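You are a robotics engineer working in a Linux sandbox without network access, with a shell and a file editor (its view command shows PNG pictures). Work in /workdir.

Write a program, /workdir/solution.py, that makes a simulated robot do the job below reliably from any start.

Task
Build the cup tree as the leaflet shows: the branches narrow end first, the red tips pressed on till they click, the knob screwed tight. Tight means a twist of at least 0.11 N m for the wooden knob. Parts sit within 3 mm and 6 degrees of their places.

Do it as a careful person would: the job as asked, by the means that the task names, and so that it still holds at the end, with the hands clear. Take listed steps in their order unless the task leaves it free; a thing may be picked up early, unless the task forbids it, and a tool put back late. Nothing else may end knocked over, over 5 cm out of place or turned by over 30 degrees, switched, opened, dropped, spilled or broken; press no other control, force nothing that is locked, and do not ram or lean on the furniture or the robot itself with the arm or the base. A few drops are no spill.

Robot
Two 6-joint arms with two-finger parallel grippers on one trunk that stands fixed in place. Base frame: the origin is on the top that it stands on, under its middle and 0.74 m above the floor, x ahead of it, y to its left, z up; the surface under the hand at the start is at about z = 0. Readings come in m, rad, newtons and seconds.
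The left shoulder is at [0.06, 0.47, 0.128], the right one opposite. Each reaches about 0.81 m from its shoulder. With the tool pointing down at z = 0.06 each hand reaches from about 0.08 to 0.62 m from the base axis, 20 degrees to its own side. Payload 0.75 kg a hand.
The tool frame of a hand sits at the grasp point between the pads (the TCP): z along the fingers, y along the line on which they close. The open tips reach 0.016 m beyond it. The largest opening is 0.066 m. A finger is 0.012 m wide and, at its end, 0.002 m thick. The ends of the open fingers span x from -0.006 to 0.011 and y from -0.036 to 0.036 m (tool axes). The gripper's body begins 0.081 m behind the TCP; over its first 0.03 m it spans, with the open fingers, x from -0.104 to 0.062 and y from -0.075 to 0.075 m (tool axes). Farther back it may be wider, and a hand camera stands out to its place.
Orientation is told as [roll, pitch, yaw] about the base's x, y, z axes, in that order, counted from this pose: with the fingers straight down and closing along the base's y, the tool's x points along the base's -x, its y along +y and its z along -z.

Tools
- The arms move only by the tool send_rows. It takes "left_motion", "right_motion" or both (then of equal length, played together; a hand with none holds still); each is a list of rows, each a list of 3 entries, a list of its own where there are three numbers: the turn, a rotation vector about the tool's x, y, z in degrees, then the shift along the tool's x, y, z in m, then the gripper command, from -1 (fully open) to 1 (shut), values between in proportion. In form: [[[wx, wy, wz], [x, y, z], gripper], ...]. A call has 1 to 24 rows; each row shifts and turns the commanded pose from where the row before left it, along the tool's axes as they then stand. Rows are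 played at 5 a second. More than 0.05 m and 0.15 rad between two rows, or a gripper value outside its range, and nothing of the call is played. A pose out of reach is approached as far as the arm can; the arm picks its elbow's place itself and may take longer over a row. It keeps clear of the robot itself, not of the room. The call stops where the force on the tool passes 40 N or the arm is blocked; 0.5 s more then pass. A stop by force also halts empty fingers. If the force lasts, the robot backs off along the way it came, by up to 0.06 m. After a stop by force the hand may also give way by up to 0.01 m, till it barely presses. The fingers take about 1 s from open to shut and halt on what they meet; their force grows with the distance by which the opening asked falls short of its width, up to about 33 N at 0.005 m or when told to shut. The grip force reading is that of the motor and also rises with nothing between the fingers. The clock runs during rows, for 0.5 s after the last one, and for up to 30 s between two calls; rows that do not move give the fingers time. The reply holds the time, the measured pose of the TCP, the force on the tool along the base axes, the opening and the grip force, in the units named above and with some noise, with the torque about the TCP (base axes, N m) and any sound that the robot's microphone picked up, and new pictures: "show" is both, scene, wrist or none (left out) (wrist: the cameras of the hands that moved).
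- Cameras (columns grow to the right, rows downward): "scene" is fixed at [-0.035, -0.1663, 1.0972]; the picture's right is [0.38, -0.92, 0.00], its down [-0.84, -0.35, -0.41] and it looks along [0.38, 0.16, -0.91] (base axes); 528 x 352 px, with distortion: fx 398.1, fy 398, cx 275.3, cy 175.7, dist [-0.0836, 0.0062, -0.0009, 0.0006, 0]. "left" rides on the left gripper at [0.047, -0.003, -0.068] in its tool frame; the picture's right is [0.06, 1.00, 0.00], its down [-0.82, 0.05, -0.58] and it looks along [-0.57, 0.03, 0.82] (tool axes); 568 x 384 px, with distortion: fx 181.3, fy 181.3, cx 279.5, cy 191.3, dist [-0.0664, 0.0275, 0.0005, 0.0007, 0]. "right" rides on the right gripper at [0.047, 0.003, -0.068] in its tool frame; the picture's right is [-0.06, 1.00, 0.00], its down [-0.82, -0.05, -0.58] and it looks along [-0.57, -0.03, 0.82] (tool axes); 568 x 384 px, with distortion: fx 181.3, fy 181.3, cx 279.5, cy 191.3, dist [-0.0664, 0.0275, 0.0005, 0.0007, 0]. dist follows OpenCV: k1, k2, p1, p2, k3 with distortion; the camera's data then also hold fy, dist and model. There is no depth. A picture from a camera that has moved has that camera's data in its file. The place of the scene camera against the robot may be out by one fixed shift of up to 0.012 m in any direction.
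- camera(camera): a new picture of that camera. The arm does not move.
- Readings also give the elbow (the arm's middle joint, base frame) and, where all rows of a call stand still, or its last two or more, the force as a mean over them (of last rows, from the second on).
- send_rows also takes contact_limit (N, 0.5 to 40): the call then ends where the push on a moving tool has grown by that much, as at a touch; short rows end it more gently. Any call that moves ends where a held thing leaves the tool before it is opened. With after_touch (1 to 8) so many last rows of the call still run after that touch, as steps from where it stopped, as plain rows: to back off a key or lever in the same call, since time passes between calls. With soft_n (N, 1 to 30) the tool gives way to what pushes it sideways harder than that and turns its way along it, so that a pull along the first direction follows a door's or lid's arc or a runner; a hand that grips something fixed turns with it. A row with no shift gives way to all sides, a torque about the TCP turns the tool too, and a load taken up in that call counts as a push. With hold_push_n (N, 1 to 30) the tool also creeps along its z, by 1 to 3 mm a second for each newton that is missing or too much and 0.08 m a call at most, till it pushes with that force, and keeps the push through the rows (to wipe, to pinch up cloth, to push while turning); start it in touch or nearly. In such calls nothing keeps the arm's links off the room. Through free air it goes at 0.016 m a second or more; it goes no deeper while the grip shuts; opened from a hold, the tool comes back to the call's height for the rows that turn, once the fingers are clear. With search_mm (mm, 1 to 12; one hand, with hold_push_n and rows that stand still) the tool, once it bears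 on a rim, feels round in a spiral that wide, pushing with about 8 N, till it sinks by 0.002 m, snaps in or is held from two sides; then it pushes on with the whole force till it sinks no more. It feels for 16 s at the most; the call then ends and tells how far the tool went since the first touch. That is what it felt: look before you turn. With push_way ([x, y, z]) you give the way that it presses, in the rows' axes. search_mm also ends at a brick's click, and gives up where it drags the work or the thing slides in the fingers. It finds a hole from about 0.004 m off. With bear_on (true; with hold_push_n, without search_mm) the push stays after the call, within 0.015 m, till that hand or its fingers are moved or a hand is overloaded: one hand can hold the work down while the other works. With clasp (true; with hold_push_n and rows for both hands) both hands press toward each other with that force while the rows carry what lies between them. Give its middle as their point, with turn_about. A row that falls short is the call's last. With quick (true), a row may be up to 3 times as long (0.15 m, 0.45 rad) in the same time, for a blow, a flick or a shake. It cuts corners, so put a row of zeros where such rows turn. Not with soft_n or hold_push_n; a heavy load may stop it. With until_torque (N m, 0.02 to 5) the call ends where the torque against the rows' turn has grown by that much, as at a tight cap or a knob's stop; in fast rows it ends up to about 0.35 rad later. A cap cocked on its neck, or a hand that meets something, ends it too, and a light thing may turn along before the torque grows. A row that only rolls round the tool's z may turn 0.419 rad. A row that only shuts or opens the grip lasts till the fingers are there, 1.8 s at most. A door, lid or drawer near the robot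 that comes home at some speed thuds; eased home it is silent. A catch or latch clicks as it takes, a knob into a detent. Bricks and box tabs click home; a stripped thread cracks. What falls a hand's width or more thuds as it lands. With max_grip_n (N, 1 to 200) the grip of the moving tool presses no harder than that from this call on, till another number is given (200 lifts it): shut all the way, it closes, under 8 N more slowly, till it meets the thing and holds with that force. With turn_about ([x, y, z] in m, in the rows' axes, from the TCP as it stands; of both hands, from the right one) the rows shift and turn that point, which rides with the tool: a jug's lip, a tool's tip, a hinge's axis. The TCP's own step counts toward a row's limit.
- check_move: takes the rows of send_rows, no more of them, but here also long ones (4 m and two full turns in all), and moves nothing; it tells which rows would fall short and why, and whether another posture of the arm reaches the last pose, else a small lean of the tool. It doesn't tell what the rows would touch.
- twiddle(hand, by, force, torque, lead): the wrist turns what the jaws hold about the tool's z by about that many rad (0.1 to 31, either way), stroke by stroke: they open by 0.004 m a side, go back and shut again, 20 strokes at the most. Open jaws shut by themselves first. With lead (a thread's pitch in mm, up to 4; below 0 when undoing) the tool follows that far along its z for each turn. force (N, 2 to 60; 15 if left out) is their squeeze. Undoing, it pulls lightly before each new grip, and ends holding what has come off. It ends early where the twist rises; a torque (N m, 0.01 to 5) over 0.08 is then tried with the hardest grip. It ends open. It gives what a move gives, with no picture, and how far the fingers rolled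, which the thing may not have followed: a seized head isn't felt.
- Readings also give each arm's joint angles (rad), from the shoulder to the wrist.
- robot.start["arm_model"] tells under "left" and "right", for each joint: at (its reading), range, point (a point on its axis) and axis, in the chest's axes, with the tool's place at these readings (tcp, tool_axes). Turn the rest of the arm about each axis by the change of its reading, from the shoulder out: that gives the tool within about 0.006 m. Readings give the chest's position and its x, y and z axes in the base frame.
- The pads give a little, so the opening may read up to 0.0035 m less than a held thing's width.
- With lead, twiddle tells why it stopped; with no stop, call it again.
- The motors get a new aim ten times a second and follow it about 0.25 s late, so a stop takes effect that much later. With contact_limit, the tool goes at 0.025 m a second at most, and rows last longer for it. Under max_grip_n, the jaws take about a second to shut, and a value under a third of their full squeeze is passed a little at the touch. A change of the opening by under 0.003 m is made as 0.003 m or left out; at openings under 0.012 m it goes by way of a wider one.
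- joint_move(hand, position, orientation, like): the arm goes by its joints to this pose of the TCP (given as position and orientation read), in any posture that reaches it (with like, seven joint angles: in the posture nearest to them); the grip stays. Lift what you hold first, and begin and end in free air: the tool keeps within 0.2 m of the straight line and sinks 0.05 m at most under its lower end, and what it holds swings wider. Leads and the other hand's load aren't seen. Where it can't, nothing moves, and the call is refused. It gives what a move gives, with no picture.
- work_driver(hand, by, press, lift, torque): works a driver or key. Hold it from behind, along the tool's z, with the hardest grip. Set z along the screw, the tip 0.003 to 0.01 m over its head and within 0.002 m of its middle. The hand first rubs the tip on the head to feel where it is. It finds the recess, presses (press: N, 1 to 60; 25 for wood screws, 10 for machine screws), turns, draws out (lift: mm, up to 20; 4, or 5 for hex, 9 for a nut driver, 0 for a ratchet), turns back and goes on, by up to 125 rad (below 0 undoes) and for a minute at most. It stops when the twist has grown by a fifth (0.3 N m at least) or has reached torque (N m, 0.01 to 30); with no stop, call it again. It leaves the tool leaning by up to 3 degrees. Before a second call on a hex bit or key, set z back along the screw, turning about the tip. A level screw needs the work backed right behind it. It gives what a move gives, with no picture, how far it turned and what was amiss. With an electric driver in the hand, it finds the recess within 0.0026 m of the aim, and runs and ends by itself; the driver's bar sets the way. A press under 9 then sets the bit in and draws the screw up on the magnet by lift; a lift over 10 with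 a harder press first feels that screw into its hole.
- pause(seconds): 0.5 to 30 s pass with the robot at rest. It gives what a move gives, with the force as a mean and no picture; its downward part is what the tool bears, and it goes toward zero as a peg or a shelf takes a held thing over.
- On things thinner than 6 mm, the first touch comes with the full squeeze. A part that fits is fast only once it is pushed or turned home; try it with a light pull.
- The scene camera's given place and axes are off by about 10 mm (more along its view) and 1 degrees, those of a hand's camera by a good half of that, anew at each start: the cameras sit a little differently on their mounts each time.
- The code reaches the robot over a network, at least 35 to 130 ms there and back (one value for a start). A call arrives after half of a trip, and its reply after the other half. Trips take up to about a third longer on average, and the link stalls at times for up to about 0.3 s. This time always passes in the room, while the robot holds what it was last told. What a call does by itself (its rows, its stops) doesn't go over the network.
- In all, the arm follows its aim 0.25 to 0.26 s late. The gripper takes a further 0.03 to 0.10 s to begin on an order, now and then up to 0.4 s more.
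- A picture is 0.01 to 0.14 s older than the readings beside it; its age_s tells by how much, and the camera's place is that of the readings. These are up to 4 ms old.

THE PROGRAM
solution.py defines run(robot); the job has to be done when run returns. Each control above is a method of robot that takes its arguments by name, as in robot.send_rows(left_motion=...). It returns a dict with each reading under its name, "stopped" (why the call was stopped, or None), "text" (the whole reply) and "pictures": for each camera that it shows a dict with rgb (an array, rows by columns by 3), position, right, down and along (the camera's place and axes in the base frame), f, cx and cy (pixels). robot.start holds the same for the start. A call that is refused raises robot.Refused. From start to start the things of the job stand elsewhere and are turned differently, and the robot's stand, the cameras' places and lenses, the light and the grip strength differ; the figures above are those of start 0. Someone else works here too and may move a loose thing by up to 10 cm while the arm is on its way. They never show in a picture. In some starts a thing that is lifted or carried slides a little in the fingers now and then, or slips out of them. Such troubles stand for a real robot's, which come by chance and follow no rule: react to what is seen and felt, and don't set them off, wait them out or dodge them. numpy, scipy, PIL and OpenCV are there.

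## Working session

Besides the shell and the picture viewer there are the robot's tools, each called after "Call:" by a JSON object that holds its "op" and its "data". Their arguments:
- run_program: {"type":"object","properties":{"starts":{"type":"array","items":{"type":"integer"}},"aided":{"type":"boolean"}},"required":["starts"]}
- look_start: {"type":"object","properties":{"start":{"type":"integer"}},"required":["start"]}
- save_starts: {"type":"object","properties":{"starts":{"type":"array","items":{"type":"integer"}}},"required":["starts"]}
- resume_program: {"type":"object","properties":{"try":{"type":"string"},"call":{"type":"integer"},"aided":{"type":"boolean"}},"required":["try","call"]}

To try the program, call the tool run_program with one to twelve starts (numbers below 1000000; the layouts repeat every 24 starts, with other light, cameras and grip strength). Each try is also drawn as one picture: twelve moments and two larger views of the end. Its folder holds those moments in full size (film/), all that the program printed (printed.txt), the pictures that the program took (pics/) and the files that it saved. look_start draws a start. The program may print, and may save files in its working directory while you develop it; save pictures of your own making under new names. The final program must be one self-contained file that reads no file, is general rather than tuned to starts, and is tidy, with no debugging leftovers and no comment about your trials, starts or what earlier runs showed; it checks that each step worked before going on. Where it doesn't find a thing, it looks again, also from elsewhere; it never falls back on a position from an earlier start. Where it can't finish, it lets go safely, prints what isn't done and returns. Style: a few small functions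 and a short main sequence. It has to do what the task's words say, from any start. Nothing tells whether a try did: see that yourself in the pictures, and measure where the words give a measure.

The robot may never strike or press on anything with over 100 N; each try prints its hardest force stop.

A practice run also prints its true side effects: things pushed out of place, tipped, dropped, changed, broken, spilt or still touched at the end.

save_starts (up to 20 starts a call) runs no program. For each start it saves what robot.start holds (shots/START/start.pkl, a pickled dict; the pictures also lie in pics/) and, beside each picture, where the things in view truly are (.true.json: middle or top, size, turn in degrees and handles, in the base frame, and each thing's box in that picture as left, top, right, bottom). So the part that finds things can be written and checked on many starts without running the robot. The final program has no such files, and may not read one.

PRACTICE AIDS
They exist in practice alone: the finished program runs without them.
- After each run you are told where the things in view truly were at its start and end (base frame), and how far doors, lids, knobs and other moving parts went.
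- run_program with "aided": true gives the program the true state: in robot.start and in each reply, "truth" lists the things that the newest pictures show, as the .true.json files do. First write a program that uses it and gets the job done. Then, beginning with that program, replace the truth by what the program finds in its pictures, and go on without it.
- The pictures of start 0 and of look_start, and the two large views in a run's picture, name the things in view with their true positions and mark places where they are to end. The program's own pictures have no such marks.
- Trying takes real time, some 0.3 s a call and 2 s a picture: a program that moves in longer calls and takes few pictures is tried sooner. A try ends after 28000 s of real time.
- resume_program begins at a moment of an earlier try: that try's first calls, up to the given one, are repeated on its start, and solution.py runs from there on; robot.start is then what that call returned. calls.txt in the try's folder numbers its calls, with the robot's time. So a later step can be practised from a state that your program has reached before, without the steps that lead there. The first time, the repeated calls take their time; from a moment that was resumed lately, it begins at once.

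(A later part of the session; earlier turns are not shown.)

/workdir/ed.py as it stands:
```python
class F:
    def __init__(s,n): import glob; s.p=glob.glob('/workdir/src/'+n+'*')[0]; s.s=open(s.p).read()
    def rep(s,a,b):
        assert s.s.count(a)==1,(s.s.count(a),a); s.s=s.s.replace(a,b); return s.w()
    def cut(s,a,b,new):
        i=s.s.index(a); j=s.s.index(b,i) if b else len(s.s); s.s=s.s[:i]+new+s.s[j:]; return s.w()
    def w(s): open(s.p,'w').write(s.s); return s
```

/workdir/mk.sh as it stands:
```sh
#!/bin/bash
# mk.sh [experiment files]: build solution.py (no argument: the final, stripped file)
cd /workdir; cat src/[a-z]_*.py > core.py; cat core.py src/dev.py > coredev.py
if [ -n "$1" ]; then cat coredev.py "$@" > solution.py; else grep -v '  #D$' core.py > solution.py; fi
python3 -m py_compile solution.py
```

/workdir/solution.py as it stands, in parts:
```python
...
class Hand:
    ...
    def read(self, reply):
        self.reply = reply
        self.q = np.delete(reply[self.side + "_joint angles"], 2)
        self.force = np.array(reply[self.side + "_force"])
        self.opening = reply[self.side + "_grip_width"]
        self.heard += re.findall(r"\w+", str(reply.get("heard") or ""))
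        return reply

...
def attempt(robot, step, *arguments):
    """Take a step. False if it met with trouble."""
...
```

```bash
cd /workdir && sed -n 1,135p src/a_geom.py; cat src/d_find.py src/j_knob.py | grep -v '#D$'
```

```text
"""Build the cup tree: four branches, four red tips, then the wooden knob."""
import collections
import contextlib
import copy
import itertools
import re

import cv2
import numpy as np
from scipy.optimize import least_squares
from scipy.sparse.csgraph import dijkstra
from scipy.spatial.transform import Rotation

X, Y, Z = np.eye(3)
RNG = np.random.default_rng(0)


class Trouble(Exception):
    """A step did not go as planned."""


# ------------------------------------------------------------------ geometry

def unit(v):
    v = np.asarray(v, float)
    return v / np.maximum(np.linalg.norm(v, axis=-1, keepdims=True), 1e-12)


def norm(v):
    return float(np.linalg.norm(v))


def turn(w):
    return Rotation.from_rotvec(w).as_matrix()


def rotvec(R):
    return Rotation.from_matrix(R).as_rotvec()


def about(axis, angle):
    """Rotation about the x (0), y (1) or z (2) axis, for one angle or an array of them."""
    i, j = (axis + 1) % 3, (axis + 2) % 3
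    R = np.zeros(np.shape(angle) + (3, 3))
    R[..., axis, axis] = 1
    R[..., i, i] = R[..., j, j] = np.cos(angle)
    R[..., j, i] = np.sin(angle)
    R[..., i, j] = -R[..., j, i]
    return R


def wrap(angle, period=2 * np.pi):
    return (angle + period / 2) % period - period / 2


def heading(angle):
    return np.array([np.cos(angle), np.sin(angle), 0.0])


def bearing(v):
    return np.arctan2(v[1], v[0])


class Pose:
    """A rigid placement; a @ b chains two, a @ points carries points."""

    def __init__(self, p=(0, 0, 0), R=np.eye(3)):
        self.p, self.R = np.array(p, float), np.array(R, float)

    def __matmul__(self, other):
        if isinstance(other, Pose):
            return Pose(self.R @ other.p + self.p, self.R @ other.R)
        return np.asarray(other, float) @ self.R.T + self.p

    def __add__(self, shift):
        return Pose(self.p + shift, self.R)

    @property
    def inv(self):
        return Pose(-self.p @ self.R, self.R.T)

    @property
    def z(self):
        return self.R[:, 2]

    @property
    def yaw(self):
        return bearing(self.R[:, 0])

    @property
    def upright(self):
        """The same place and yaw, flat on the table."""
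        return Pose(self.p * [1, 1, 0], about(2, self.yaw))

    def spun(self, angle):
        return Pose(self.p, self.R @ about(2, angle))

    def turned(self, R, pivot):
        return Pose(pivot + R @ (self.p - pivot), R @ self.R)

    def towards(self, other, share):
        w = rotvec(self.R.T @ other.R)
        return Pose(self.p + share * (other.p - self.p), self.R @ turn(share * w))

    def gap(self, other):
        return norm(other.p - self.p), norm(rotvec(self.R.T @ other.R))


# ---------------------------------------------------------------- kinematics

UPPER_ARM, UPPER_BEND, FOREARM, WRIST_TO_TCP = 0.3059, 0.196, 0.3, 0.1997
JOINT_LOW = np.array([-3.05, -1.81, 0.035, -3.05, -1.83, -3.05])
JOINT_HIGH = np.array([3.05, 1.22, 3.10, 3.05, 2.199, 3.05])
FLANGE = about(1, np.pi / 2)


class Linkage:
    """The six-joint arm on one side; the left one mirrors the right.
    `offsets` (of the joints) and `bias` (of the tool) tell how it differs from its readings."""

    def __init__(self, side):
        self.mirror = -1 if side == "left" else 1
        self.shoulder = np.array([0.06, -0.47 * self.mirror, 0.128])
        self.offsets, self.bias = np.zeros(6), Pose()

    def links(self, postures):
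        """Elbow, wrist, tool position and tool axes for one posture or an array of them."""
        q = (postures + self.offsets).T
        waist = about(2, self.mirror * q[0])
        elbow = self.shoulder + UPPER_ARM * (waist @ about(1, q[1] + UPPER_BEND))[..., 2]
        fore = waist @ about(1, q[1] + q[2] - np.pi / 2)
        wrist = elbow + FOREARM * fore[..., 0]
        R = fore @ about(0, self.mirror * q[3]) @ about(1, q[4]) @ about(0, self.mirror * q[5]) @ FLANGE
        return elbow, wrist, wrist + R @ (WRIST_TO_TCP * Z + self.bias.p), R @ self.bias.R



# ------------------------------------------------------------ finding things

class Chart:
    """A square patch of the table, as pictures show it from above."""

    def __init__(self, middle, half, cell):
        steps = np.arange(-half, half + cell / 2, cell)
        self.cell = cell
        self.points = np.stack(np.meshgrid(middle[0] + steps, middle[1] + steps, [0.0]), -1)[:, :, 0]

    def lay(self, view, image, height):
        """An image of this view laid on the plane at this height; NaN where the view doesn't show it."""
        points = self.points + height * Z
        uv = view.project(points)
        seen = view.shows(uv) & (unit(view.pose.p - points)[..., 2] > 0.35)
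        return np.where(seen[..., None], sample(image, uv), np.nan)

    def colours(self, views, height):
        """The median tint of each cell, which keeps only what lies at about this height."""
        laid = np.sort([self.lay(view, tint(view), height) for view in views], 0)
        count = np.isfinite(laid).sum(0, keepdims=True)
        return (np.take_along_axis(laid, (count - 1) // 2, 0) + np.take_along_axis(laid, count // 2, 0))[0] / 2

    def match(self, image, inside, around, yaw=0.0):
        """At each cell, the image's mean inside one shape less its mean in the rest of another."""
        steps = self.cell * np.arange(-int(0.23 / self.cell), int(0.23 / self.cell) + 1)
        offsets = np.stack(np.meshgrid(steps, steps, [0.0]), -1)[:, :, 0] @ about(2, yaw)
        inner, outer = (np.clip(0.5 - shape.distance(offsets) / self.cell, 0, 1) for shape in (inside, around))
        outer *= 1 - inner
        return cv2.filter2D(np.nan_to_num(image), -1, inner / inner.sum() - outer / outer.sum())

    def find(self, image, inside, around, least, apart, yaws=(0.0,)):
        """The poses on the table where the match is best, best first and some way apart."""
        scores = np.array([self.match(image, inside, around, yaw) for yaw in yaws])
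        found = []
        while scores.max() > least and len(found) < 8:
            k, row, column = np.unravel_index(np.argmax(scores), scores.shape)
            found.append(Pose(self.points[row, column], about(2, yaws[k])))
            scores[:, np.linalg.norm(self.points - found[-1].p, axis=2) < apart] = least
        return found


ANY_YAW = np.diag([0, 0, 0, 0, 0, 9.0])
WORK_AREA = Chart((0.25, 0.15), 0.3, 0.005)
TABLE = Chart((0.3, -0.05), 0.65, 0.003)


def tint(view):
    """Log colours against those of the table, which takes out the light's colour and strength."""
    colours = np.log(view.rgb + 4)
    table = WORK_AREA.lay(view, colours, 0).reshape(-1, 3)
    return colours - np.nanmedian(table if np.isfinite(table).any() else colours[view.blind == 0], 0)


def redness(colours):
    red, green, blue = np.moveaxis(colours, -1, 0)
    return np.clip((red - green - 2 * np.maximum(green - blue - 0.1, 0)) / 0.7, 0, 1)


def woodiness(colours):
    red, green, blue = np.moveaxis(colours, -1, 0)
    return np.clip(np.min([red - green, green - blue, 0.54 - (red - green)], 0) / 0.22, 0, 1)


def steeliness(colours):
    return np.clip((colours[..., 2] - colours[..., 1]) / 0.13, 0, 1)


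def darkness(colours):
    return np.clip(-colours[..., 1] / 0.6, 0, 1)


def whiteness(colours):
    _, green, blue = np.moveaxis(colours, -1, 0)
    return np.clip((blue + 3 * (blue - green)) / 0.7, 0, 1)


def disc(radius):
    return Rod(-Z, Z, radius)


def bar(length, width, x=0.0):
    return Block(Pose(x * X), [length, width, 1])


def spot_stand(views, chart):
    """The stand's rough place, from pictures whose poses may be some degrees off."""
    size = int(0.05 / chart.cell) | 1
    total = 0
    for view in views:
        score = chart.match(darkness(chart.colours([view], 0.005)), disc(BASE_RADIUS), disc(BASE_RADIUS + 0.02))
        total = total + cv2.blur(cv2.dilate(np.maximum(score - 0.2, 0), np.ones((size, size))), (size, size))
    total[np.min([thing.distance(chart.points) for thing in ROBOT], 0) < 0.05] = 0
    return Pose(chart.points[np.unravel_index(np.argmax(total), total.shape)]) if total.max() > 0.15 else None


def spot_tips(views, chart):
    return chart.find(redness(chart.colours(views, 0.012)), disc(0.009), disc(0.022), 0.45, 0.016)


def spot_knobs(views, chart):
    return chart.find(woodiness(chart.colours(views, 0.024)), disc(0.016), disc(0.034), 0.53, 0.04)


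def spot_bars(views, chart, steel_before=0):
    """Poses at the middle of what may be lying branches, with x along them."""
    new = np.maximum(steeliness(chart.colours(views, 0.008)) - steel_before, 0)
    return chart.find(new, bar(0.09, 0.012), bar(0.12, 0.042), 0.15, 0.06, np.radians(np.arange(0, 180, 5)))


def spot_holders(views, chart):
    return chart.find(woodiness(chart.colours(views, 0.022)), bar(0.182, 0.048), bar(0.21, 0.076), 0.5, 0.1,
                      np.radians(np.arange(-90, 90, 3)))


def spot_leaflets(views, chart):
    """Poses of the leaflets that stand on the table: the middle of the front edge, x pointing behind."""
    white = np.nan_to_num(whiteness(chart.colours(views, 0)), nan=0.3)
    return chart.find(white, bar(0.018, 0.42, 0.009), bar(0.036, 0.47), 0.48, 0.2, np.radians(np.arange(-40, 41, 2)))


def support(views, shape, pose, blockers=()):
    """How strongly the pictures show edges along the shape's outline, from 0 to 1."""
    strengths = [np.zeros(1)]
    for view in views:
        _, uv, normal, shade = outline(view, shape, pose, blockers)
        if len(uv):
            strengths.append(contrast(view, uv, normal, shade, 1).max(1))
    return np.concatenate(strengths).mean()


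def best_yaw(views, shape, pose, yaws):
    """The upright pose, turned by one of these angles, that the pictures support best."""
    return pose.spun(max(yaws, key=lambda yaw: support(views, shape, pose.spun(yaw)) - 0.003 * abs(yaw)))


def calibrate(hand, views, rough):
    """Correct the hand's arm and these views of its camera by the stand in them. Returns the stand's pose."""
    hand.calibrate_camera(views[::3])
    for view in views:
        view.pose = view.tool @ hand.camera
    stand = None
    for shape in (ROUND_STAND, ROUND_STAND, STAND):
        sightings = []
        for view in views:
            guess = stand or spot_stand([view], Chart(rough.p, 0.14, 0.005))
            if guess is None:
                continue
            shift, tilt = (0.004, 0.015) if stand else (0.01, 0.04)
            free = freedom(shift * np.eye(3), [tilt * X, tilt * Y, 0.05 * Z])
            fit = Fit([(view, shape, ())], guess, guess @ STAND_MIDDLE, free, search=(10, 4) if stand else (24, 10, 5))
            if fit.match > 0.5 and fit.count > 60:
                sightings.append((view.q, view.tool.inv @ fit.pose, fit.spread + (shape is not STAND) * ANY_YAW))
        if len(sightings) < 4:
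            raise Trouble("the stand does not show in enough pictures")
        stand = hand.calibrate_arm(sightings, stand or rough)
        for view in views:
            view.tool = hand.arm.tool(view.q)
            view.pose = view.tool @ hand.camera
        if shape is not STAND:
            stand = best_yaw(views, STAND[-4:], stand, np.radians(np.arange(0, 180, 4)))
    hand.calibrated = True
    return stand


# ------------------------------------------------------------------ the knob

THREAD_PITCH, STROKE_START, STROKE_END = 0.00125, 2.8, -2.5
SEATING_TORQUE, TIGHT_TORQUE, FINAL_TORQUE = 0.12, 0.2, 0.28
BEARING_FORCE, TEST_PULL = 6, 4
KNOB_OPENING = 0.048


def way_to_screw(bench, hold):
    return best_way(over_post(bench, KNOB_OPENING), bench.stand @ KNOB_SEAT, hold, [0.03 * Z, 0 * Z], ALL_ROUND,
                    lambda _, q: -0.2 * abs(q[5] - 2.4))


def twist(hand):
    """The torque with which the hand turns against what it holds."""
    return -np.array(hand.reply[hand.side + "_wrist_torque"]) @ hand.pose.z


def bear_and_turn(hand, rest, angles, force, **options):
    """Roll the wrist through these angles, bearing down on the knob so that the stand stays put."""
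    posture = hand.posture_for(rest) + hand.give(PAD, -force * Z)
    return hand.loosely([np.r_[posture[:5], angle] for angle in angles], **options)


def final_twist(hand, rest):
    """Turn on in small steps until the twist is ample, or plainly slight. Returns the most that held for two steps."""
    twists = [0.0]
    for angle in hand.q[5] - 0.025 * np.arange(1, 21):
        bear_and_turn(hand, rest, [angle] * (len(SWINGS) + 1), 2 * BEARING_FORCE)
        twists.append(twist(hand))
        if min(twists[-2:]) > FINAL_TORQUE or len(twists) > 4 and np.mean(twists[-3:]) < SEATING_TORQUE / 2:
            break
    return np.minimum(twists[1:], twists[:-1]).max()


def stroke(hand, rest):
    """Turn the gripped knob as far as the wrist goes, or until it is tight. True if it is."""
    for _ in range(10):
        angles = np.arange(hand.q[5], STROKE_END, -0.115)[1:24]
        if len(angles) < 2:
            break
        going = bear_and_turn(hand, rest, angles, BEARING_FORCE, until_torque=TIGHT_TORQUE)
        if (not going or twist(hand) > SEATING_TORQUE) and final_twist(hand, rest) > TIGHT_TORQUE:
            return True
    return False


def start_knob(bench):
    """Set the knob on the stud and give it a first turn. A light pull tells whether the thread has taken."""
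    hand = bench.hand
    move_stand(bench, place_in_reach(bench))
    fetch(bench, KNOB)
    way = way_to_screw(bench, hand.part.pose)
    if way is None:
        raise Trouble("the knob cannot be brought to the post")

    def is_on(_):
        first = hand.aim[5]
        stroke(hand, hand.pose)
        turned = hand.pose
        hand.nudge(turned, hand.give(PAD, TEST_PULL * Z))
        fast = hand.pose.p[2] - turned.p[2] < 0.002
        if fast:
            hand.nudge(turned)
        else:
            hand.roll(first, 0.3)
        return fast

    slide_on(bench, way, lambda: Pose(see_stand(bench)[1] @ (STUD_TOP * Z), bench.stand.R), ENGAGED, is_on)
    bench.knob = Part(KNOB, KNOB_STARTED)
    let_go(hand, 0.02 * Z)


def see_knob(bench):
    """Look at the knob on the post. Returns the middle of its foot."""
    view = bench.hand.look()
    bench.stand = locate_tree(bench, [view], 0.6)
    guess = bench.stand @ bench.knob.pose
    fit = Fit([(view, KNOB.shape, ())], guess, guess.p, freedom([0.002 * X, 0.002 * Y, 0.001 * Z]), (10, 4))
    if fit.match < 0.3 or not shows_colour([view], woodiness, fit.pose @ (KNOB.grasp * Z)):
        raise Trouble("the knob is not on the post")
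    bench.knob.pose = Pose(max(fit.pose.p[2], POST_TOP) * Z)
    return fit.pose.p


def tighten_knob(bench):
    """Screw the knob down stroke by stroke, with a new grip for each, until it is tight."""
    hand, hold = bench.hand, usual_hold(bench.hand, KNOB)
    way = way_to_screw(bench, hold)
    if way is None:
        raise Trouble("the hand cannot get at the knob")
    hand.set_opening(KNOB_OPENING)
    bench.travel(hand, way.postures[0])
    hand.roll(STROKE_START, 0.4)
    facing = about(2, (hand.pose @ hold).yaw)
    for strokes in range(14):
        if strokes % 3 == 0:
            rest = Pose(see_knob(bench), facing) @ hold.inv
            hand.creep(rest, -Z, PAD)
        hand.set_opening(0)
        if abs(hand.opening - KNOB.width) > 0.004:
            raise Trouble("the fingers did not close on the knob")
        tight = stroke(hand, rest)
        hand.nudge(hand.pose)
        if tight:
            let_go(hand, 0.03 * Z)
            if see_knob(bench)[2] > POST_TOP + 0.004:
                raise Trouble("the knob is tight before it is down")
            bench.tight = True
            return
        sink = min(THREAD_PITCH * (STROKE_START - hand.q[5]) / (2 * np.pi), bench.knob.pose.p[2] - POST_TOP)
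        bench.knob.pose, rest = bench.knob.pose + -sink * Z, rest + -sink * Z
        hand.set_opening(KNOB_OPENING)
        hand.roll(STROKE_START, 0.4)
        hand.nudge(rest)
    raise Trouble("the knob does not get tight")
```

```bash
cd /workdir && python3 - <<'E'
from ed import F
F('z_').rep('''    attempt(robot, put_away, bench)
    attempt(robot, bench.park''','''    if not attempt(robot, put_away, bench) and bench.hand.part:
        attempt(robot, back_off, bench)
        attempt(robot, put_down, bench, bench.hand)
    attempt(robot, bench.park''')
E
./mk.sh; awk 'length>120' solution.py; grep -c "dbg\|#D" solution.py; grep -n "open(\|pickle\|truth\|import os" solution.py; python3 - <<'E'
import ast,builtins
src=open('/workdir/solution.py').read(); t=ast.parse(src)
defs={n.name for n in ast.walk(t) if isinstance(n,(ast.FunctionDef,ast.ClassDef))}
stores={n.id for n in ast.walk(t) if isinstance(n,ast.Name) and isinstance(n.ctx,ast.Store)}|{a.arg for n in ast.walk(t) if isinstance(n,ast.arguments) for a in n.args+n.kwonlyargs+[x for x in (n.vararg,n.kwarg) if x]}|{h.name for h in ast.walk(t) if isinstance(h,ast.ExceptHandler) and h.name}
imps={(a.asname or a.name).split('.')[0] for n in ast.walk(t) if isinstance(n,(ast.Import,ast.ImportFrom)) for a in n.names}
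loads={n.id for n in ast.walk(t) if isinstance(n,ast.Name) and isinstance(n.ctx,ast.Load)}
attrs={n.attr for n in ast.walk(t) if isinstance(n,ast.Attribute)}
print('undefined',loads-defs-stores-imps-set(dir(builtins)))
print('unused defs',{d for d in defs-loads-attrs if not d.startswith('__')})
print('unused names',(stores|imps)-loads)
E
cp solution.py final_a.py; tail -32 solution.py
```

```text
0
1215:def in_the_open(bench, poses):
1235:    bench.holder, bench.loose = (in_the_open(bench, spot_holders(views, TABLE)) or [bench.holder])[0], []
1241:        for rough in in_the_open(bench, spot(views, TABLE))[:bench.missing(kind)]:
1245:        bars = in_the_open(bench, spot_bars(views, FALL_AREA, bench.first_steel))
undefined set()
unused defs {'run'}
unused names {'_'}
            for way in (unit(Z - hand.pose.z), Z, Z, Z, Z, Z):
                postures = hand.arm.through(straight(hand.aimed, hand.aimed + 0.035 * way, 0.012))
                if hand.arm.ease(postures) > 0 and space.clearance(postures[-1])[0] > least:
                    hand.play(postures[1:])
                if open_air(hand).clearance(hand.q)[0] > 0:
                    break


def attempt(robot, step, *arguments):
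    """Take a step. False if it met with trouble."""
    try:
        step(*arguments)
        return True
    except (Trouble, robot.Refused, ValueError) as trouble:
        print("Trouble:", trouble)
        return False


def run(robot):
    bench = Bench(robot)
    for _ in range(ROUNDS):
        surveyed = attempt(robot, survey, bench)
        if surveyed and not left_to_do(bench):
            break
        if not (surveyed and attempt(robot, build, bench)):
            bench.setbacks += 1
            attempt(robot, back_off, bench)
    if not attempt(robot, put_away, bench) and bench.hand.part:
        attempt(robot, back_off, bench)
        attempt(robot, put_down, bench, bench.hand)
    attempt(robot, bench.park, bench.hand)
    print("Not done: " + ", ".join(left_to_do(bench)) if left_to_do(bench) else "The cup tree is built.")
```

Call:
{"op": "run_program", "data": {"starts": [300,301,302,303,304,305,306,307,308,309,310,311]}}

```text
start 300: the program ran to its end; ended at 1264 s after 697 calls; force stops 1, the hardest at 40 N; side effects: none; picture: runs/059_start300/film.png
truly, at the start (base frame, m): cup tree stand middle [0.141, 0.156, 0.106], turned -180.0 degrees; steel branch middle [0.295, 0.339, 0.051], turned -89.0 degrees; steel branch middle [0.341, 0.339, 0.051], turned -89.0 degrees; steel branch middle [0.387, 0.34, 0.051], turned -89.0 degrees; steel branch middle [0.433, 0.34, 0.051], turned -89.0 degrees; red tip cap middle [0.37, 0.063, 0.01], turned 24.0 degrees; red tip cap middle [0.446, 0.113, 0.01], turned -42.0 degrees; red tip cap middle [0.524, 0.269, 0.01], turned 36.0 degrees; red tip cap middle [0.305, 0.274, 0.01], turned -3.0 degrees; wooden knob middle [0.468, 0.025, 0.018], turned -122.0 degrees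; white rack base middle [0.375, -0.5, 0.02], turned -90.0 degrees; wooden branch holder middle [0.364, 0.339, 0.012], turned 1.0 degrees; long bright tube middle [0.31, -0.23, 0.022], turned -90.0 degrees; long bright tube middle [0.279, -0.23, 0.022], turned -90.0 degrees; long bright tube middle [0.341, -0.23, 0.022], turned -90.0 degrees; long bright tube middle [0.248, -0.23, 0.022], turned -90.0 degrees
truly, at the end (base frame, m): cup tree stand middle [0.14, 0.168, 0.106], turned 163.0 degrees; steel branch middle [0.187, 0.153, 0.116], turned -89.0 degrees; steel branch middle [0.154, 0.215, 0.171], turned 18.0 degrees; steel branch middle [0.092, 0.183, 0.116], turned 87.0 degrees; red tip cap middle [0.217, 0.144, 0.145], turned 95.0 degrees; red tip cap middle [0.062, 0.192, 0.145], turned 174.0 degrees; red tip cap middle [0.115, 0.09, 0.2], turned -29.0 degrees; red tip cap middle [0.163, 0.245, 0.2], turned 153.0 degrees; wooden knob middle [0.14, 0.168, 0.218], turned -23.0 degrees; white rack base middle [0.375, -0.5, 0.02], turned -90.0 degrees; wooden branch holder middle [0.358, 0.341, 0.012], turned 1.0 degrees; long bright tube middle [0.31, -0.23, 0.022], turned -90.0 degrees; long bright tube middle [0.279, -0.23, 0.022], turned -90.0 degrees; long bright tube middle [0.341, -0.23, 0.022], turned -90.0 degrees; long bright tube middle [0.248, -0.23, 0.022], turned -90.0 degrees; long bright tube middle [0.372, -0.23, 0.022], turned -90.0 degrees
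Trouble: the red tip is not where it was
The cup tree is built.

start 301: the program ran to its end; ended at 1269 s after 721 calls; force stops 1, the hardest at 40 N; side effects: none; picture: runs/059_start301/film.png
truly, at the start (base frame, m): cup tree stand middle [0.222, -0.021, 0.106], turned 159.0 degrees; steel branch middle [0.139, 0.2, 0.051], turned -95.0 degrees; steel branch middle [0.185, 0.195, 0.051], turned -95.0 degrees; steel branch middle [0.23, 0.191, 0.051], turned -95.0 degrees; steel branch middle [0.276, 0.186, 0.051], turned -95.0 degrees; red tip cap middle [0.224, 0.098, 0.01], turned 6.0 degrees; red tip cap middle [0.398, -0.147, 0.01], turned -80.0 degrees; red tip cap middle [0.449, 0.007, 0.01], turned 152.0 degrees; red tip cap middle [0.381, 0.046, 0.01], turned 90.0 degrees; wooden knob middle [0.396, 0.144, 0.018], turned -72.0 degrees; wooden branch holder middle [0.207, 0.193, 0.012], turned -5.0 degrees; long bright tube middle [0.272, -0.28, 0.022], turned -90.0 degrees; black side rail middle [0.33, -0.29, 0.017], turned 0.0 degrees; long bright tube middle [0.241, -0.28, 0.022], turned -90.0 degrees; long bright tube middle [0.21, -0.28, 0.022], turned -90.0 degrees; teal locking strip middle [0.382, -0.315, 0.007], turned 0.0 degrees
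truly, at the end (base frame, m): cup tree stand middle [0.16, 0.017, 0.106], turned 13.0 degrees; steel branch middle [0.208, 0.028, 0.116], turned -24.0 degrees; steel branch middle [0.148, 0.065, 0.171], turned 76.0 degrees; steel branch middle [0.111, 0.005, 0.116], turned 137.0 degrees; steel branch middle [0.171, -0.032, 0.171], turned -133.0 degrees; red tip cap middle [0.239, 0.035, 0.145], turned 68.0 degrees; red tip cap middle [0.14, 0.095, 0.2], turned 145.0 degrees; red tip cap middle [0.178, -0.062, 0.2], turned 114.0 degrees; red tip cap middle [0.081, -0.002, 0.145], turned -34.0 degrees; wooden knob middle [0.16, 0.017, 0.218], turned 9.0 degrees; white rack base middle [0.275, -0.55, 0.02], turned -90.0 degrees; long bright tube middle [0.272, -0.28, 0.022], turned -90.0 degrees; black side rail middle [0.33, -0.29, 0.017], turned 0.0 degrees; long bright tube middle [0.241, -0.28, 0.022], turned -90.0 degrees; teal locking strip middle [0.382, -0.315, 0.007], turned 0.0 degrees; leaflet middle [0.579, -0.55, 0.133], turned -90.0 degrees
The cup tree is built.

start 302: the program ran to its end; ended at 1357 s after 779 calls; force stops 3, the hardest at 41 N; side effects: none; picture: runs/059_start302/film.png
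truly, at the start (base frame, m): cup tree stand middle [0.367, 0.032, 0.106], turned -83.0 degrees; steel branch middle [0.272, 0.252, 0.051], turned -92.0 degrees; steel branch middle [0.318, 0.25, 0.051], turned -92.0 degrees; steel branch middle [0.364, 0.249, 0.051], turned -92.0 degrees; steel branch middle [0.41, 0.247, 0.051], turned -92.0 degrees; red tip cap middle [0.264, 0.071, 0.01], turned 105.0 degrees; red tip cap middle [0.211, 0.078, 0.01], turned 128.0 degrees; red tip cap middle [0.124, -0.069, 0.01], turned 7.0 degrees; red tip cap middle [0.374, -0.097, 0.01], turned -66.0 degrees; wooden knob middle [0.418, 0.165, 0.018], turned -123.0 degrees; wooden branch holder middle [0.341, 0.25, 0.012], turned -2.0 degrees; white rack base middle [0.325, -0.55, 0.02], turned -90.0 degrees; long bright tube middle [0.291, -0.28, 0.022], turned -90.0 degrees; long bright tube middle [0.322, -0.28, 0.022], turned -90.0 degrees; long bright tube middle [0.26, -0.28, 0.022], turned -90.0 degrees; long bright tube middle [0.229, -0.28, 0.022], turned -90.0 degrees
truly, at the end (base frame, m): cup tree stand middle [0.326, 0.092, 0.106], turned -126.0 degrees; steel branch middle [0.367, 0.064, 0.171], turned -87.0 degrees; steel branch middle [0.355, 0.133, 0.116], turned -5.0 degrees; steel branch middle [0.297, 0.052, 0.116], turned 178.0 degrees; steel branch middle [0.286, 0.122, 0.171], turned 84.0 degrees; red tip cap middle [0.374, 0.158, 0.145], turned 20.0 degrees; red tip cap middle [0.392, 0.046, 0.2], turned 84.0 degrees; red tip cap middle [0.279, 0.027, 0.145], turned 11.0 degrees; red tip cap middle [0.261, 0.14, 0.2], turned -134.0 degrees; wooden knob middle [0.326, 0.092, 0.218], turned -44.0 degrees; white rack base middle [0.325, -0.55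, 0.02], turned -90.0 degrees; long bright tube middle [0.291, -0.28, 0.022], turned -90.0 degrees; long bright tube middle [0.322, -0.28, 0.022], turned -90.0 degrees; long bright tube middle [0.26, -0.28, 0.022], turned -90.0 degrees; long bright tube middle [0.229, -0.28, 0.022], turned -90.0 degrees; black side rail middle [0.38, -0.29, 0.017], turned 0.0 degrees
The cup tree is built.

start 303: the program ran to its end; ended at 1364 s after 746 calls; force stops 1, the hardest at 40 N; side effects: none; picture: runs/059_start303/film.png
truly, at the start (base frame, m): cup tree stand middle [0.237, 0.073, 0.106], turned 56.0 degrees; steel branch middle [0.231, 0.325, 0.051], turned -108.0 degrees; steel branch middle [0.274, 0.311, 0.051], turned -108.0 degrees; steel branch middle [0.318, 0.297, 0.051], turned -108.0 degrees; steel branch middle [0.362, 0.284, 0.051], turned -108.0 degrees; red tip cap middle [0.075, -0.008, 0.01], turned 111.0 degrees; red tip cap middle [0.341, -0.083, 0.01], turned 98.0 degrees; red tip cap middle [0.154, -0.127, 0.01], turned -45.0 degrees; red tip cap middle [0.361, -0.001, 0.01], turned 91.0 degrees; wooden knob middle [0.39, -0.124, 0.018], turned 171.0 degrees; wooden branch holder middle [0.296, 0.304, 0.012], turned -18.0 degrees; long bright tube middle [0.291, -0.28, 0.022], turned -90.0 degrees; long bright tube middle [0.26, -0.28, 0.022], turned -90.0 degrees; long bright tube middle [0.322, -0.28, 0.022], turned -90.0 degrees; long bright tube middle [0.229, -0.28, 0.022], turned -90.0 degrees; long bright tube middle [0.198, -0.28, 0.022], turned -90.0 degrees
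truly, at the end (base frame, m): cup tree stand middle [0.284, 0.101, 0.106], turned 46.0 degrees; steel branch middle [0.248, 0.136, 0.171], turned 62.0 degrees; steel branch middle [0.319, 0.137, 0.116], turned -32.0 degrees; steel branch middle [0.32, 0.067, 0.171], turned -117.0 degrees; steel branch middle [0.249, 0.065, 0.116], turned 136.0 degrees; red tip cap middle [0.226, 0.158, 0.2], turned 24.0 degrees; red tip cap middle [0.341, 0.159, 0.145], turned 173.0 degrees; red tip cap middle [0.228, 0.043, 0.145], turned -92.0 degrees; red tip cap middle [0.343, 0.045, 0.2], turned 142.0 degrees; wooden knob middle [0.284, 0.101, 0.218], turned -56.0 degrees; white rack base middle [0.325, -0.55, 0.02], turned -90.0 degrees; wooden branch holder middle [0.29, 0.307, 0.012], turned -17.0 degrees; long bright tube middle [0.291, -0.28, 0.022], turned -90.0 degrees; long bright tube middle [0.322, -0.28, 0.022], turned -90.0 degrees; long bright tube middle [0.26, -0.28, 0.022], turned -90.0 degrees; long bright tube middle [0.229, -0.28, 0.022], turned -90.0 degrees
The cup tree is built.

start 304: the program ran to its end; ended at 1034 s after 596 calls; force stops 1, the hardest at 44 N; side effects: none; picture: runs/059_start304/film.png
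truly, at the start (base frame, m): cup tree stand middle [0.222, 0.275, 0.106], turned -81.0 degrees; steel branch middle [0.261, 0.417, 0.051], turned -98.0 degrees; steel branch middle [0.306, 0.41, 0.051], turned -98.0 degrees; steel branch middle [0.352, 0.404, 0.051], turned -98.0 degrees; steel branch middle [0.397, 0.398, 0.051], turned -98.0 degrees; red tip cap middle [0.265, 0.076, 0.01], turned 37.0 degrees; red tip cap middle [0.268, 0.119, 0.01], turned 23.0 degrees; red tip cap middle [0.343, 0.185, 0.01], turned -40.0 degrees; red tip cap middle [0.461, 0.035, 0.01], turned -40.0 degrees; wooden knob middle [0.393, 0.153, 0.018], turned -85.0 degrees; wooden branch holder middle [0.329, 0.407, 0.012], turned -8.0 degrees; white rack base middle [0.325, -0.45, 0.02], turned -90.0 degrees; leaflet middle [0.602, 0.379, 0.133], turned -98.0 degrees; leaflet middle [0.629, -0.45, 0.133], turned -90.0 degrees; black side rail middle [0.38, -0.71, 0.017], turned 0.0 degrees; wooden tube cradle middle [0.26, -0.72, 0.011], turned -90.0 degrees
truly, at the end (base frame, m): cup tree stand middle [0.213, 0.286, 0.106], turned 132.0 degrees; steel branch middle [0.246, 0.248, 0.116], turned -86.0 degrees; steel branch middle [0.176, 0.252, 0.171], turned 132.0 degrees; steel branch middle [0.25, 0.319, 0.171], turned -49.0 degrees; steel branch middle [0.18, 0.323, 0.116], turned 41.0 degrees; red tip cap middle [0.159, 0.346, 0.145], turned 148.0 degrees; red tip cap middle [0.274, 0.339, 0.2], turned 87.0 degrees; red tip cap middle [0.152, 0.232, 0.2], turned -33.0 degrees; red tip cap middle [0.266, 0.225, 0.145], turned -42.0 degrees; wooden knob middle [0.213, 0.286, 0.218], turned 37.0 degrees; white rack base middle [0.325, -0.45, 0.02], turned -90.0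 degrees; wooden branch holder middle [0.321, 0.408, 0.012], turned -7.0 degrees; leaflet middle [0.602, 0.379, 0.133], turned -98.0 degrees; leaflet middle [0.629, -0.45, 0.133], turned -90.0 degrees; black side rail middle [0.38, -0.71, 0.017], turned 0.0 degrees; wooden tube cradle middle [0.26, -0.72, 0.011], turned -90.0 degrees
The cup tree is built.

start 305: the program ran to its end; ended at 1056 s after 611 calls; force stops 1, the hardest at 40 N; side effects: none; picture: runs/059_start305/film.png
truly, at the start (base frame, m): cup tree stand middle [0.223, 0.118, 0.106], turned -98.0 degrees; steel branch middle [0.172, 0.355, 0.051], turned -110.0 degrees; steel branch middle [0.215, 0.339, 0.051], turned -110.0 degrees; steel branch middle [0.259, 0.323, 0.051], turned -110.0 degrees; steel branch middle [0.302, 0.307, 0.051], turned -110.0 degrees; red tip cap middle [0.209, 0.015, 0.01], turned -171.0 degrees; red tip cap middle [0.094, 0.14, 0.01], turned -112.0 degrees; red tip cap middle [0.435, 0.162, 0.01], turned -24.0 degrees; red tip cap middle [0.261, -0.014, 0.01], turned -177.0 degrees; wooden knob middle [0.371, 0.023, 0.018], turned -65.0 degrees; wooden branch holder middle [0.237, 0.331, 0.012], turned -20.0 degrees; white rack base middle [0.275, -0.55, 0.02], turned -90.0 degrees; leaflet middle [0.578, 0.276, 0.133], turned -89.0 degrees; long bright tube middle [0.272, -0.28, 0.022], turned -90.0 degrees; black side rail middle [0.33, -0.29, 0.017], turned 0.0 degrees; long bright tube middle [0.241, -0.28, 0.022], turned -90.0 degrees
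truly, at the end (base frame, m): cup tree stand middle [0.214, 0.128, 0.106], turned -138.0 degrees; steel branch middle [0.177, 0.095, 0.116], turned 98.0 degrees; steel branch middle [0.247, 0.091, 0.171], turned -172.0 degrees; steel branch middle [0.18, 0.165, 0.171], turned 46.0 degrees; steel branch middle [0.251, 0.162, 0.116], turned -48.0 degrees; red tip cap middle [0.159, 0.188, 0.2], turned 142.0 degrees; red tip cap middle [0.268, 0.068, 0.2], turned 152.0 degrees; red tip cap middle [0.153, 0.074, 0.145], turned -108.0 degrees; red tip cap middle [0.274, 0.182, 0.145], turned -169.0 degrees; wooden knob middle [0.214, 0.128, 0.218], turned 34.0 degrees; white rack base middle [0.275, -0.55, 0.02], turned -90.0 degrees; wooden branch holder middle [0.232, 0.336, 0.012], turned -21.0 degrees; long bright tube middle [0.272, -0.28, 0.022], turned -90.0 degrees; black side rail middle [0.33, -0.29, 0.017], turned 0.0 degrees; long bright tube middle [0.241, -0.28, 0.022], turned -90.0 degrees; teal locking strip middle [0.382, -0.315, 0.007], turned 0.0 degrees
The cup tree is built.

start 306: the program ran to its end; ended at 1150 s after 663 calls; force stops 0; side effects: none; picture: runs/059_start306/film.png
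truly, at the start (base frame, m): cup tree stand middle [0.396, 0.23, 0.106], turned -88.0 degrees; steel branch middle [0.258, 0.374, 0.051], turned -88.0 degrees; steel branch middle [0.304, 0.376, 0.051], turned -88.0 degrees; steel branch middle [0.35, 0.378, 0.051], turned -88.0 degrees; steel branch middle [0.396, 0.38, 0.051], turned -88.0 degrees; red tip cap middle [0.23, 0.136, 0.01], turned 81.0 degrees; red tip cap middle [0.322, -0.05, 0.01], turned -140.0 degrees; red tip cap middle [0.221, 0.212, 0.01], turned -94.0 degrees; red tip cap middle [0.438, 0.062, 0.01], turned -89.0 degrees; wooden knob middle [0.391, 0.108, 0.018], turned -10.0 degrees; wooden branch holder middle [0.327, 0.377, 0.012], turned 2.0 degrees; white rack base middle [0.325, -0.5, 0.02], turned -90.0 degrees; leaflet middle [0.583, 0.227, 0.133], turned -90.0 degrees; long bright tube middle [0.291, -0.23, 0.022], turned -90.0 degrees; long bright tube middle [0.322, -0.23, 0.022], turned -90.0 degrees; long bright tube middle [0.26, -0.23, 0.022], turned -90.0 degrees
truly, at the end (base frame, m): cup tree stand middle [0.388, 0.238, 0.106], turned 171.0 degrees; steel branch middle [0.38, 0.189, 0.171], turned -130.0 degrees; steel branch middle [0.396, 0.287, 0.171], turned 5.0 degrees; steel branch middle [0.437, 0.23, 0.116], turned -86.0 degrees; steel branch middle [0.339, 0.246, 0.116], turned 115.0 degrees; red tip cap middle [0.375, 0.158, 0.2], turned 13.0 degrees; red tip cap middle [0.468, 0.225, 0.145], turned -89.0 degrees; red tip cap middle [0.308, 0.25, 0.145], turned 95.0 degrees; red tip cap middle [0.401, 0.318, 0.2], turned -35.0 degrees; wooden knob middle [0.388, 0.238, 0.218], turned 131.0 degrees; white rack base middle [0.325, -0.5, 0.02], turned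 -90.0 degrees; wooden branch holder middle [0.321, 0.378, 0.012], turned 2.0 degrees; long bright tube middle [0.291, -0.23, 0.022], turned -90.0 degrees; long bright tube middle [0.322, -0.23, 0.022], turned -90.0 degrees; long bright tube middle [0.26, -0.23, 0.022], turned -90.0 degrees; long bright tube middle [0.229, -0.23, 0.022], turned -90.0 degrees
The cup tree is built.

start 307: the program ran to its end; ended at 1082 s after 607 calls; force stops 1, the hardest at 40 N; side effects: none; picture: runs/059_start307/film.png
truly, at the start (base frame, m): cup tree stand middle [0.249, 0.205, 0.106], turned 86.0 degrees; steel branch middle [0.184, 0.346, 0.051], turned -72.0 degrees; steel branch middle [0.228, 0.36, 0.051], turned -72.0 degrees; steel branch middle [0.272, 0.374, 0.051], turned -72.0 degrees; steel branch middle [0.316, 0.388, 0.051], turned -72.0 degrees; red tip cap middle [0.451, 0.092, 0.01], turned 166.0 degrees; red tip cap middle [0.203, 0.1, 0.01], turned 170.0 degrees; red tip cap middle [0.384, 0.201, 0.01], turned -152.0 degrees; red tip cap middle [0.298, -0.071, 0.01], turned 9.0 degrees; wooden knob middle [0.369, 0.102, 0.018], turned 21.0 degrees; wooden branch holder middle [0.25, 0.367, 0.012], turned 18.0 degrees; white rack base middle [0.325, -0.5, 0.02], turned -90.0 degrees; long bright tube middle [0.291, -0.23, 0.022], turned -90.0 degrees; long bright tube middle [0.322, -0.23, 0.022], turned -90.0 degrees; long bright tube middle [0.26, -0.23, 0.022], turned -90.0 degrees; leaflet middle [0.631, 0.213, 0.133], turned -90.0 degrees
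truly, at the end (base frame, m): cup tree stand middle [0.246, 0.206, 0.106], turned 80.0 degrees; steel branch middle [0.295, 0.197, 0.171], turned -120.0 degrees; steel branch middle [0.197, 0.214, 0.171], turned 82.0 degrees; steel branch middle [0.255, 0.255, 0.116], turned 23.0 degrees; steel branch middle [0.238, 0.156, 0.116], turned -171.0 degrees; red tip cap middle [0.233, 0.126, 0.145], turned 140.0 degrees; red tip cap middle [0.166, 0.219, 0.2], turned 46.0 degrees; red tip cap middle [0.326, 0.191, 0.2], turned -80.0 degrees; red tip cap middle [0.26, 0.285, 0.145], turned 158.0 degrees; wooden knob middle [0.246, 0.206, 0.218], turned 138.0 degrees; white rack base middle [0.325, -0.5, 0.02], turned -90.0 degrees; wooden branch holder middle [0.249, 0.371, 0.012], turned 18.0 degrees; long bright tube middle [0.291, -0.23, 0.022], turned -90.0 degrees; long bright tube middle [0.322, -0.23, 0.022], turned -90.0 degrees; long bright tube middle [0.26, -0.23, 0.022], turned -90.0 degrees; long bright tube middle [0.229, -0.23, 0.022], turned -90.0 degrees
The cup tree is built.

start 308: the program ran to its end; ended at 1465 s after 775 calls; force stops 0; side effects: none; picture: runs/059_start308/film.png
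truly, at the start (base frame, m): cup tree stand middle [0.298, 0.125, 0.106], turned 11.0 degrees; steel branch middle [0.199, 0.284, 0.051], turned -104.0 degrees; steel branch middle [0.244, 0.273, 0.051], turned -104.0 degrees; steel branch middle [0.289, 0.262, 0.051], turned -104.0 degrees; steel branch middle [0.333, 0.251, 0.051], turned -104.0 degrees; red tip cap middle [0.164, 0.108, 0.01], turned 179.0 degrees; red tip cap middle [0.244, -0.041, 0.01], turned -176.0 degrees; red tip cap middle [0.314, -0.117, 0.01], turned -169.0 degrees; red tip cap middle [0.317, -0.003, 0.01], turned 80.0 degrees; wooden knob middle [0.549, -0.115, 0.018], turned -30.0 degrees; wooden branch holder middle [0.266, 0.267, 0.012], turned -14.0 degrees; white rack base middle [0.325, -0.55, 0.02], turned -90.0 degrees; long bright tube middle [0.291, -0.28, 0.022], turned -90.0 degrees; long bright tube middle [0.322, -0.28, 0.022], turned -90.0 degrees; long bright tube middle [0.26, -0.28, 0.022], turned -90.0 degrees; long bright tube middle [0.229, -0.28, 0.022], turned -90.0 degrees
truly, at the end (base frame, m): cup tree stand middle [0.245, 0.148, 0.106], turned -31.0 degrees; steel branch middle [0.219, 0.106, 0.171], turned -178.0 degrees; steel branch middle [0.288, 0.123, 0.116], turned -104.0 degrees; steel branch middle [0.202, 0.174, 0.116], turned 76.0 degrees; steel branch middle [0.271, 0.191, 0.171], turned -19.0 degrees; red tip cap middle [0.175, 0.189, 0.145], turned 12.0 degrees; red tip cap middle [0.315, 0.107, 0.145], turned -113.0 degrees; red tip cap middle [0.287, 0.217, 0.2], turned 12.0 degrees; red tip cap middle [0.203, 0.079, 0.2], turned -57.0 degrees; wooden knob middle [0.245, 0.148, 0.218], turned 153.0 degrees; white rack base middle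 [0.325, -0.55, 0.02], turned -90.0 degrees; long bright tube middle [0.291, -0.28, 0.022], turned -90.0 degrees; long bright tube middle [0.322, -0.28, 0.022], turned -90.0 degrees; long bright tube middle [0.26, -0.28, 0.022], turned -90.0 degrees; long bright tube middle [0.229, -0.28, 0.022], turned -90.0 degrees; black side rail middle [0.38, -0.29, 0.017], turned 0.0 degrees
Trouble: the stand is not where it was
Trouble: the branch is not in its socket
The cup tree is built.

start 309: the program ran to its end; ended at 1144 s after 659 calls; force stops 1, the hardest at 40 N; side effects: none; picture: runs/059_start309/film.png
truly, at the start (base frame, m): cup tree stand middle [0.277, 0.152, 0.106], turned 56.0 degrees; steel branch middle [0.142, 0.312, 0.051], turned -96.0 degrees; steel branch middle [0.188, 0.307, 0.051], turned -96.0 degrees; steel branch middle [0.233, 0.302, 0.051], turned -96.0 degrees; steel branch middle [0.279, 0.296, 0.051], turned -96.0 degrees; red tip cap middle [0.482, 0.142, 0.01], turned 2.0 degrees; red tip cap middle [0.232, -0.104, 0.01], turned 163.0 degrees; red tip cap middle [0.39, 0.028, 0.01], turned -164.0 degrees; red tip cap middle [0.42, -0.1, 0.01], turned 58.0 degrees; wooden knob middle [0.359, -0.029, 0.018], turned 13.0 degrees; wooden branch holder middle [0.21, 0.304, 0.012], turned -6.0 degrees; white rack base middle [0.325, -0.55, 0.02], turned -90.0 degrees; long bright tube middle [0.291, -0.28, 0.022], turned -90.0 degrees; long bright tube middle [0.322, -0.28, 0.022], turned -90.0 degrees; long bright tube middle [0.26, -0.28, 0.022], turned -90.0 degrees; long bright tube middle [0.229, -0.28, 0.022], turned -90.0 degrees
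truly, at the end (base frame, m): cup tree stand middle [0.265, 0.156, 0.106], turned -27.0 degrees; steel branch middle [0.288, 0.201, 0.171], turned -28.0 degrees; steel branch middle [0.221, 0.179, 0.116], turned 97.0 degrees; steel branch middle [0.31, 0.134, 0.116], turned -97.0 degrees; red tip cap middle [0.228, 0.084, 0.2], turned -64.0 degrees; red tip cap middle [0.338, 0.12, 0.145], turned -131.0 degrees; red tip cap middle [0.193, 0.193, 0.145], turned 115.0 degrees; red tip cap middle [0.302, 0.228, 0.2], turned -118.0 degrees; wooden knob middle [0.265, 0.156, 0.218], turned 135.0 degrees; white rack base middle [0.325, -0.55, 0.02], turned -90.0 degrees; long bright tube middle [0.291, -0.28, 0.022], turned -90.0 degrees; long bright tube middle [0.322, -0.28, 0.022], turned -90.0 degrees; long bright tube middle [0.26, -0.28, 0.022], turned -90.0 degrees; long bright tube middle [0.229, -0.28, 0.022], turned -90.0 degrees; wooden branch holder middle [0.208, 0.309, 0.012], turned -7.0 degrees; black side rail middle [0.38, -0.29, 0.017], turned 0.0 degrees
The cup tree is built.

start 310: the program ran to its end; ended at 1167 s after 663 calls; force stops 1, the hardest at 40 N; side effects: none; picture: runs/059_start310/film.png
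truly, at the start (base frame, m): cup tree stand middle [0.331, 0.221, 0.106], turned -4.0 degrees; steel branch middle [0.201, 0.381, 0.051], turned -76.0 degrees; steel branch middle [0.245, 0.392, 0.051], turned -76.0 degrees; steel branch middle [0.29, 0.404, 0.051], turned -76.0 degrees; steel branch middle [0.335, 0.415, 0.051], turned -76.0 degrees; red tip cap middle [0.176, 0.013, 0.01], turned -33.0 degrees; red tip cap middle [0.216, 0.182, 0.01], turned -27.0 degrees; red tip cap middle [0.463, 0.257, 0.01], turned 35.0 degrees; red tip cap middle [0.408, 0.041, 0.01], turned 159.0 degrees; wooden knob middle [0.333, 0.084, 0.018], turned -150.0 degrees; white rack base middle [0.325, -0.45, 0.02], turned -90.0 degrees; wooden branch holder middle [0.268, 0.398, 0.012], turned 14.0 degrees; black side rail middle [0.38, -0.71, 0.017], turned 0.0 degrees; leaflet middle [0.629, -0.45, 0.133], turned -90.0 degrees; wooden tube cradle middle [0.26, -0.72, 0.011], turned -90.0 degrees; long bright tube middle [0.291, -0.18, 0.022], turned -90.0 degrees
truly, at the end (base frame, m): cup tree stand middle [0.275, 0.225, 0.106], turned 140.0 degrees; steel branch middle [0.237, 0.258, 0.116], turned -177.0 degrees; steel branch middle [0.307, 0.263, 0.171], turned -40.0 degrees; steel branch middle [0.313, 0.193, 0.116], turned -111.0 degrees; steel branch middle [0.242, 0.187, 0.171], turned 157.0 degrees; red tip cap middle [0.337, 0.174, 0.145], turned 14.0 degrees; red tip cap middle [0.222, 0.163, 0.2], turned -57.0 degrees; red tip cap middle [0.327, 0.287, 0.2], turned 134.0 degrees; red tip cap middle [0.213, 0.278, 0.145], turned -58.0 degrees; wooden knob middle [0.275, 0.225, 0.218], turned -6.0 degrees; white rack base middle [0.325, -0.45, 0.02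], turned -90.0 degrees; wooden branch holder middle [0.262, 0.397, 0.012], turned 14.0 degrees; black side rail middle [0.38, -0.71, 0.017], turned 0.0 degrees; leaflet middle [0.629, -0.45, 0.133], turned -90.0 degrees; wooden tube cradle middle [0.26, -0.72, 0.011], turned -90.0 degrees; long bright tube middle [0.291, -0.18, 0.022], turned -90.0 degrees
The cup tree is built.

start 311: the program ran to its end; ended at 1374 s after 784 calls; force stops 0; side effects: none; picture: runs/059_start311/film.png
truly, at the start (base frame, m): cup tree stand middle [0.163, 0.059, 0.106], turned -13.0 degrees; steel branch middle [0.247, 0.254, 0.051], turned -103.0 degrees; steel branch middle [0.292, 0.244, 0.051], turned -103.0 degrees; steel branch middle [0.337, 0.234, 0.051], turned -103.0 degrees; steel branch middle [0.382, 0.224, 0.051], turned -103.0 degrees; red tip cap middle [0.496, 0.077, 0.01], turned 52.0 degrees; red tip cap middle [0.191, 0.231, 0.01], turned -27.0 degrees; red tip cap middle [0.306, -0.141, 0.01], turned -124.0 degrees; red tip cap middle [0.405, 0.046, 0.01], turned -98.0 degrees; wooden knob middle [0.344, -0.035, 0.018], turned 31.0 degrees; wooden branch holder middle [0.314, 0.239, 0.012], turned -13.0 degrees; white rack base middle [0.325, -0.55, 0.02], turned -90.0 degrees; long bright tube middle [0.291, -0.28, 0.022], turned -90.0 degrees; long bright tube middle [0.322, -0.28, 0.022], turned -90.0 degrees; long bright tube middle [0.26, -0.28, 0.022], turned -90.0 degrees; long bright tube middle [0.229, -0.28, 0.022], turned -90.0 degrees
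truly, at the end (base frame, m): cup tree stand middle [0.078, 0.116, 0.106], turned -34.0 degrees; steel branch middle [0.05, 0.075, 0.171], turned 162.0 degrees; steel branch middle [0.119, 0.088, 0.116], turned -93.0 degrees; steel branch middle [0.105, 0.158, 0.171], turned -17.0 degrees; steel branch middle [0.036, 0.144, 0.116], turned 72.0 degrees; red tip cap middle [0.01, 0.161, 0.145], turned -121.0 degrees; red tip cap middle [0.145, 0.071, 0.145], turned 74.0 degrees; red tip cap middle [0.122, 0.184, 0.2], turned 12.0 degrees; red tip cap middle [0.033, 0.049, 0.2], turned -180.0 degrees; wooden knob middle [0.078, 0.116, 0.218], turned 127.0 degrees; white rack base middle [0.325, -0.55, 0.02], turned -90.0 degrees; long bright tube middle [0.291, -0.28, 0.022], turned -90.0 degrees; long bright tube middle [0.322, -0.28, 0.022], turned -90.0 degrees; long bright tube middle [0.26, -0.28, 0.022], turned -90.0 degrees; long bright tube middle [0.229, -0.28, 0.022], turned -90.0 degrees; black side rail middle [0.38, -0.29, 0.017], turned 0.0 degrees
Trouble: the stand is not where it was
The cup tree is built.
```

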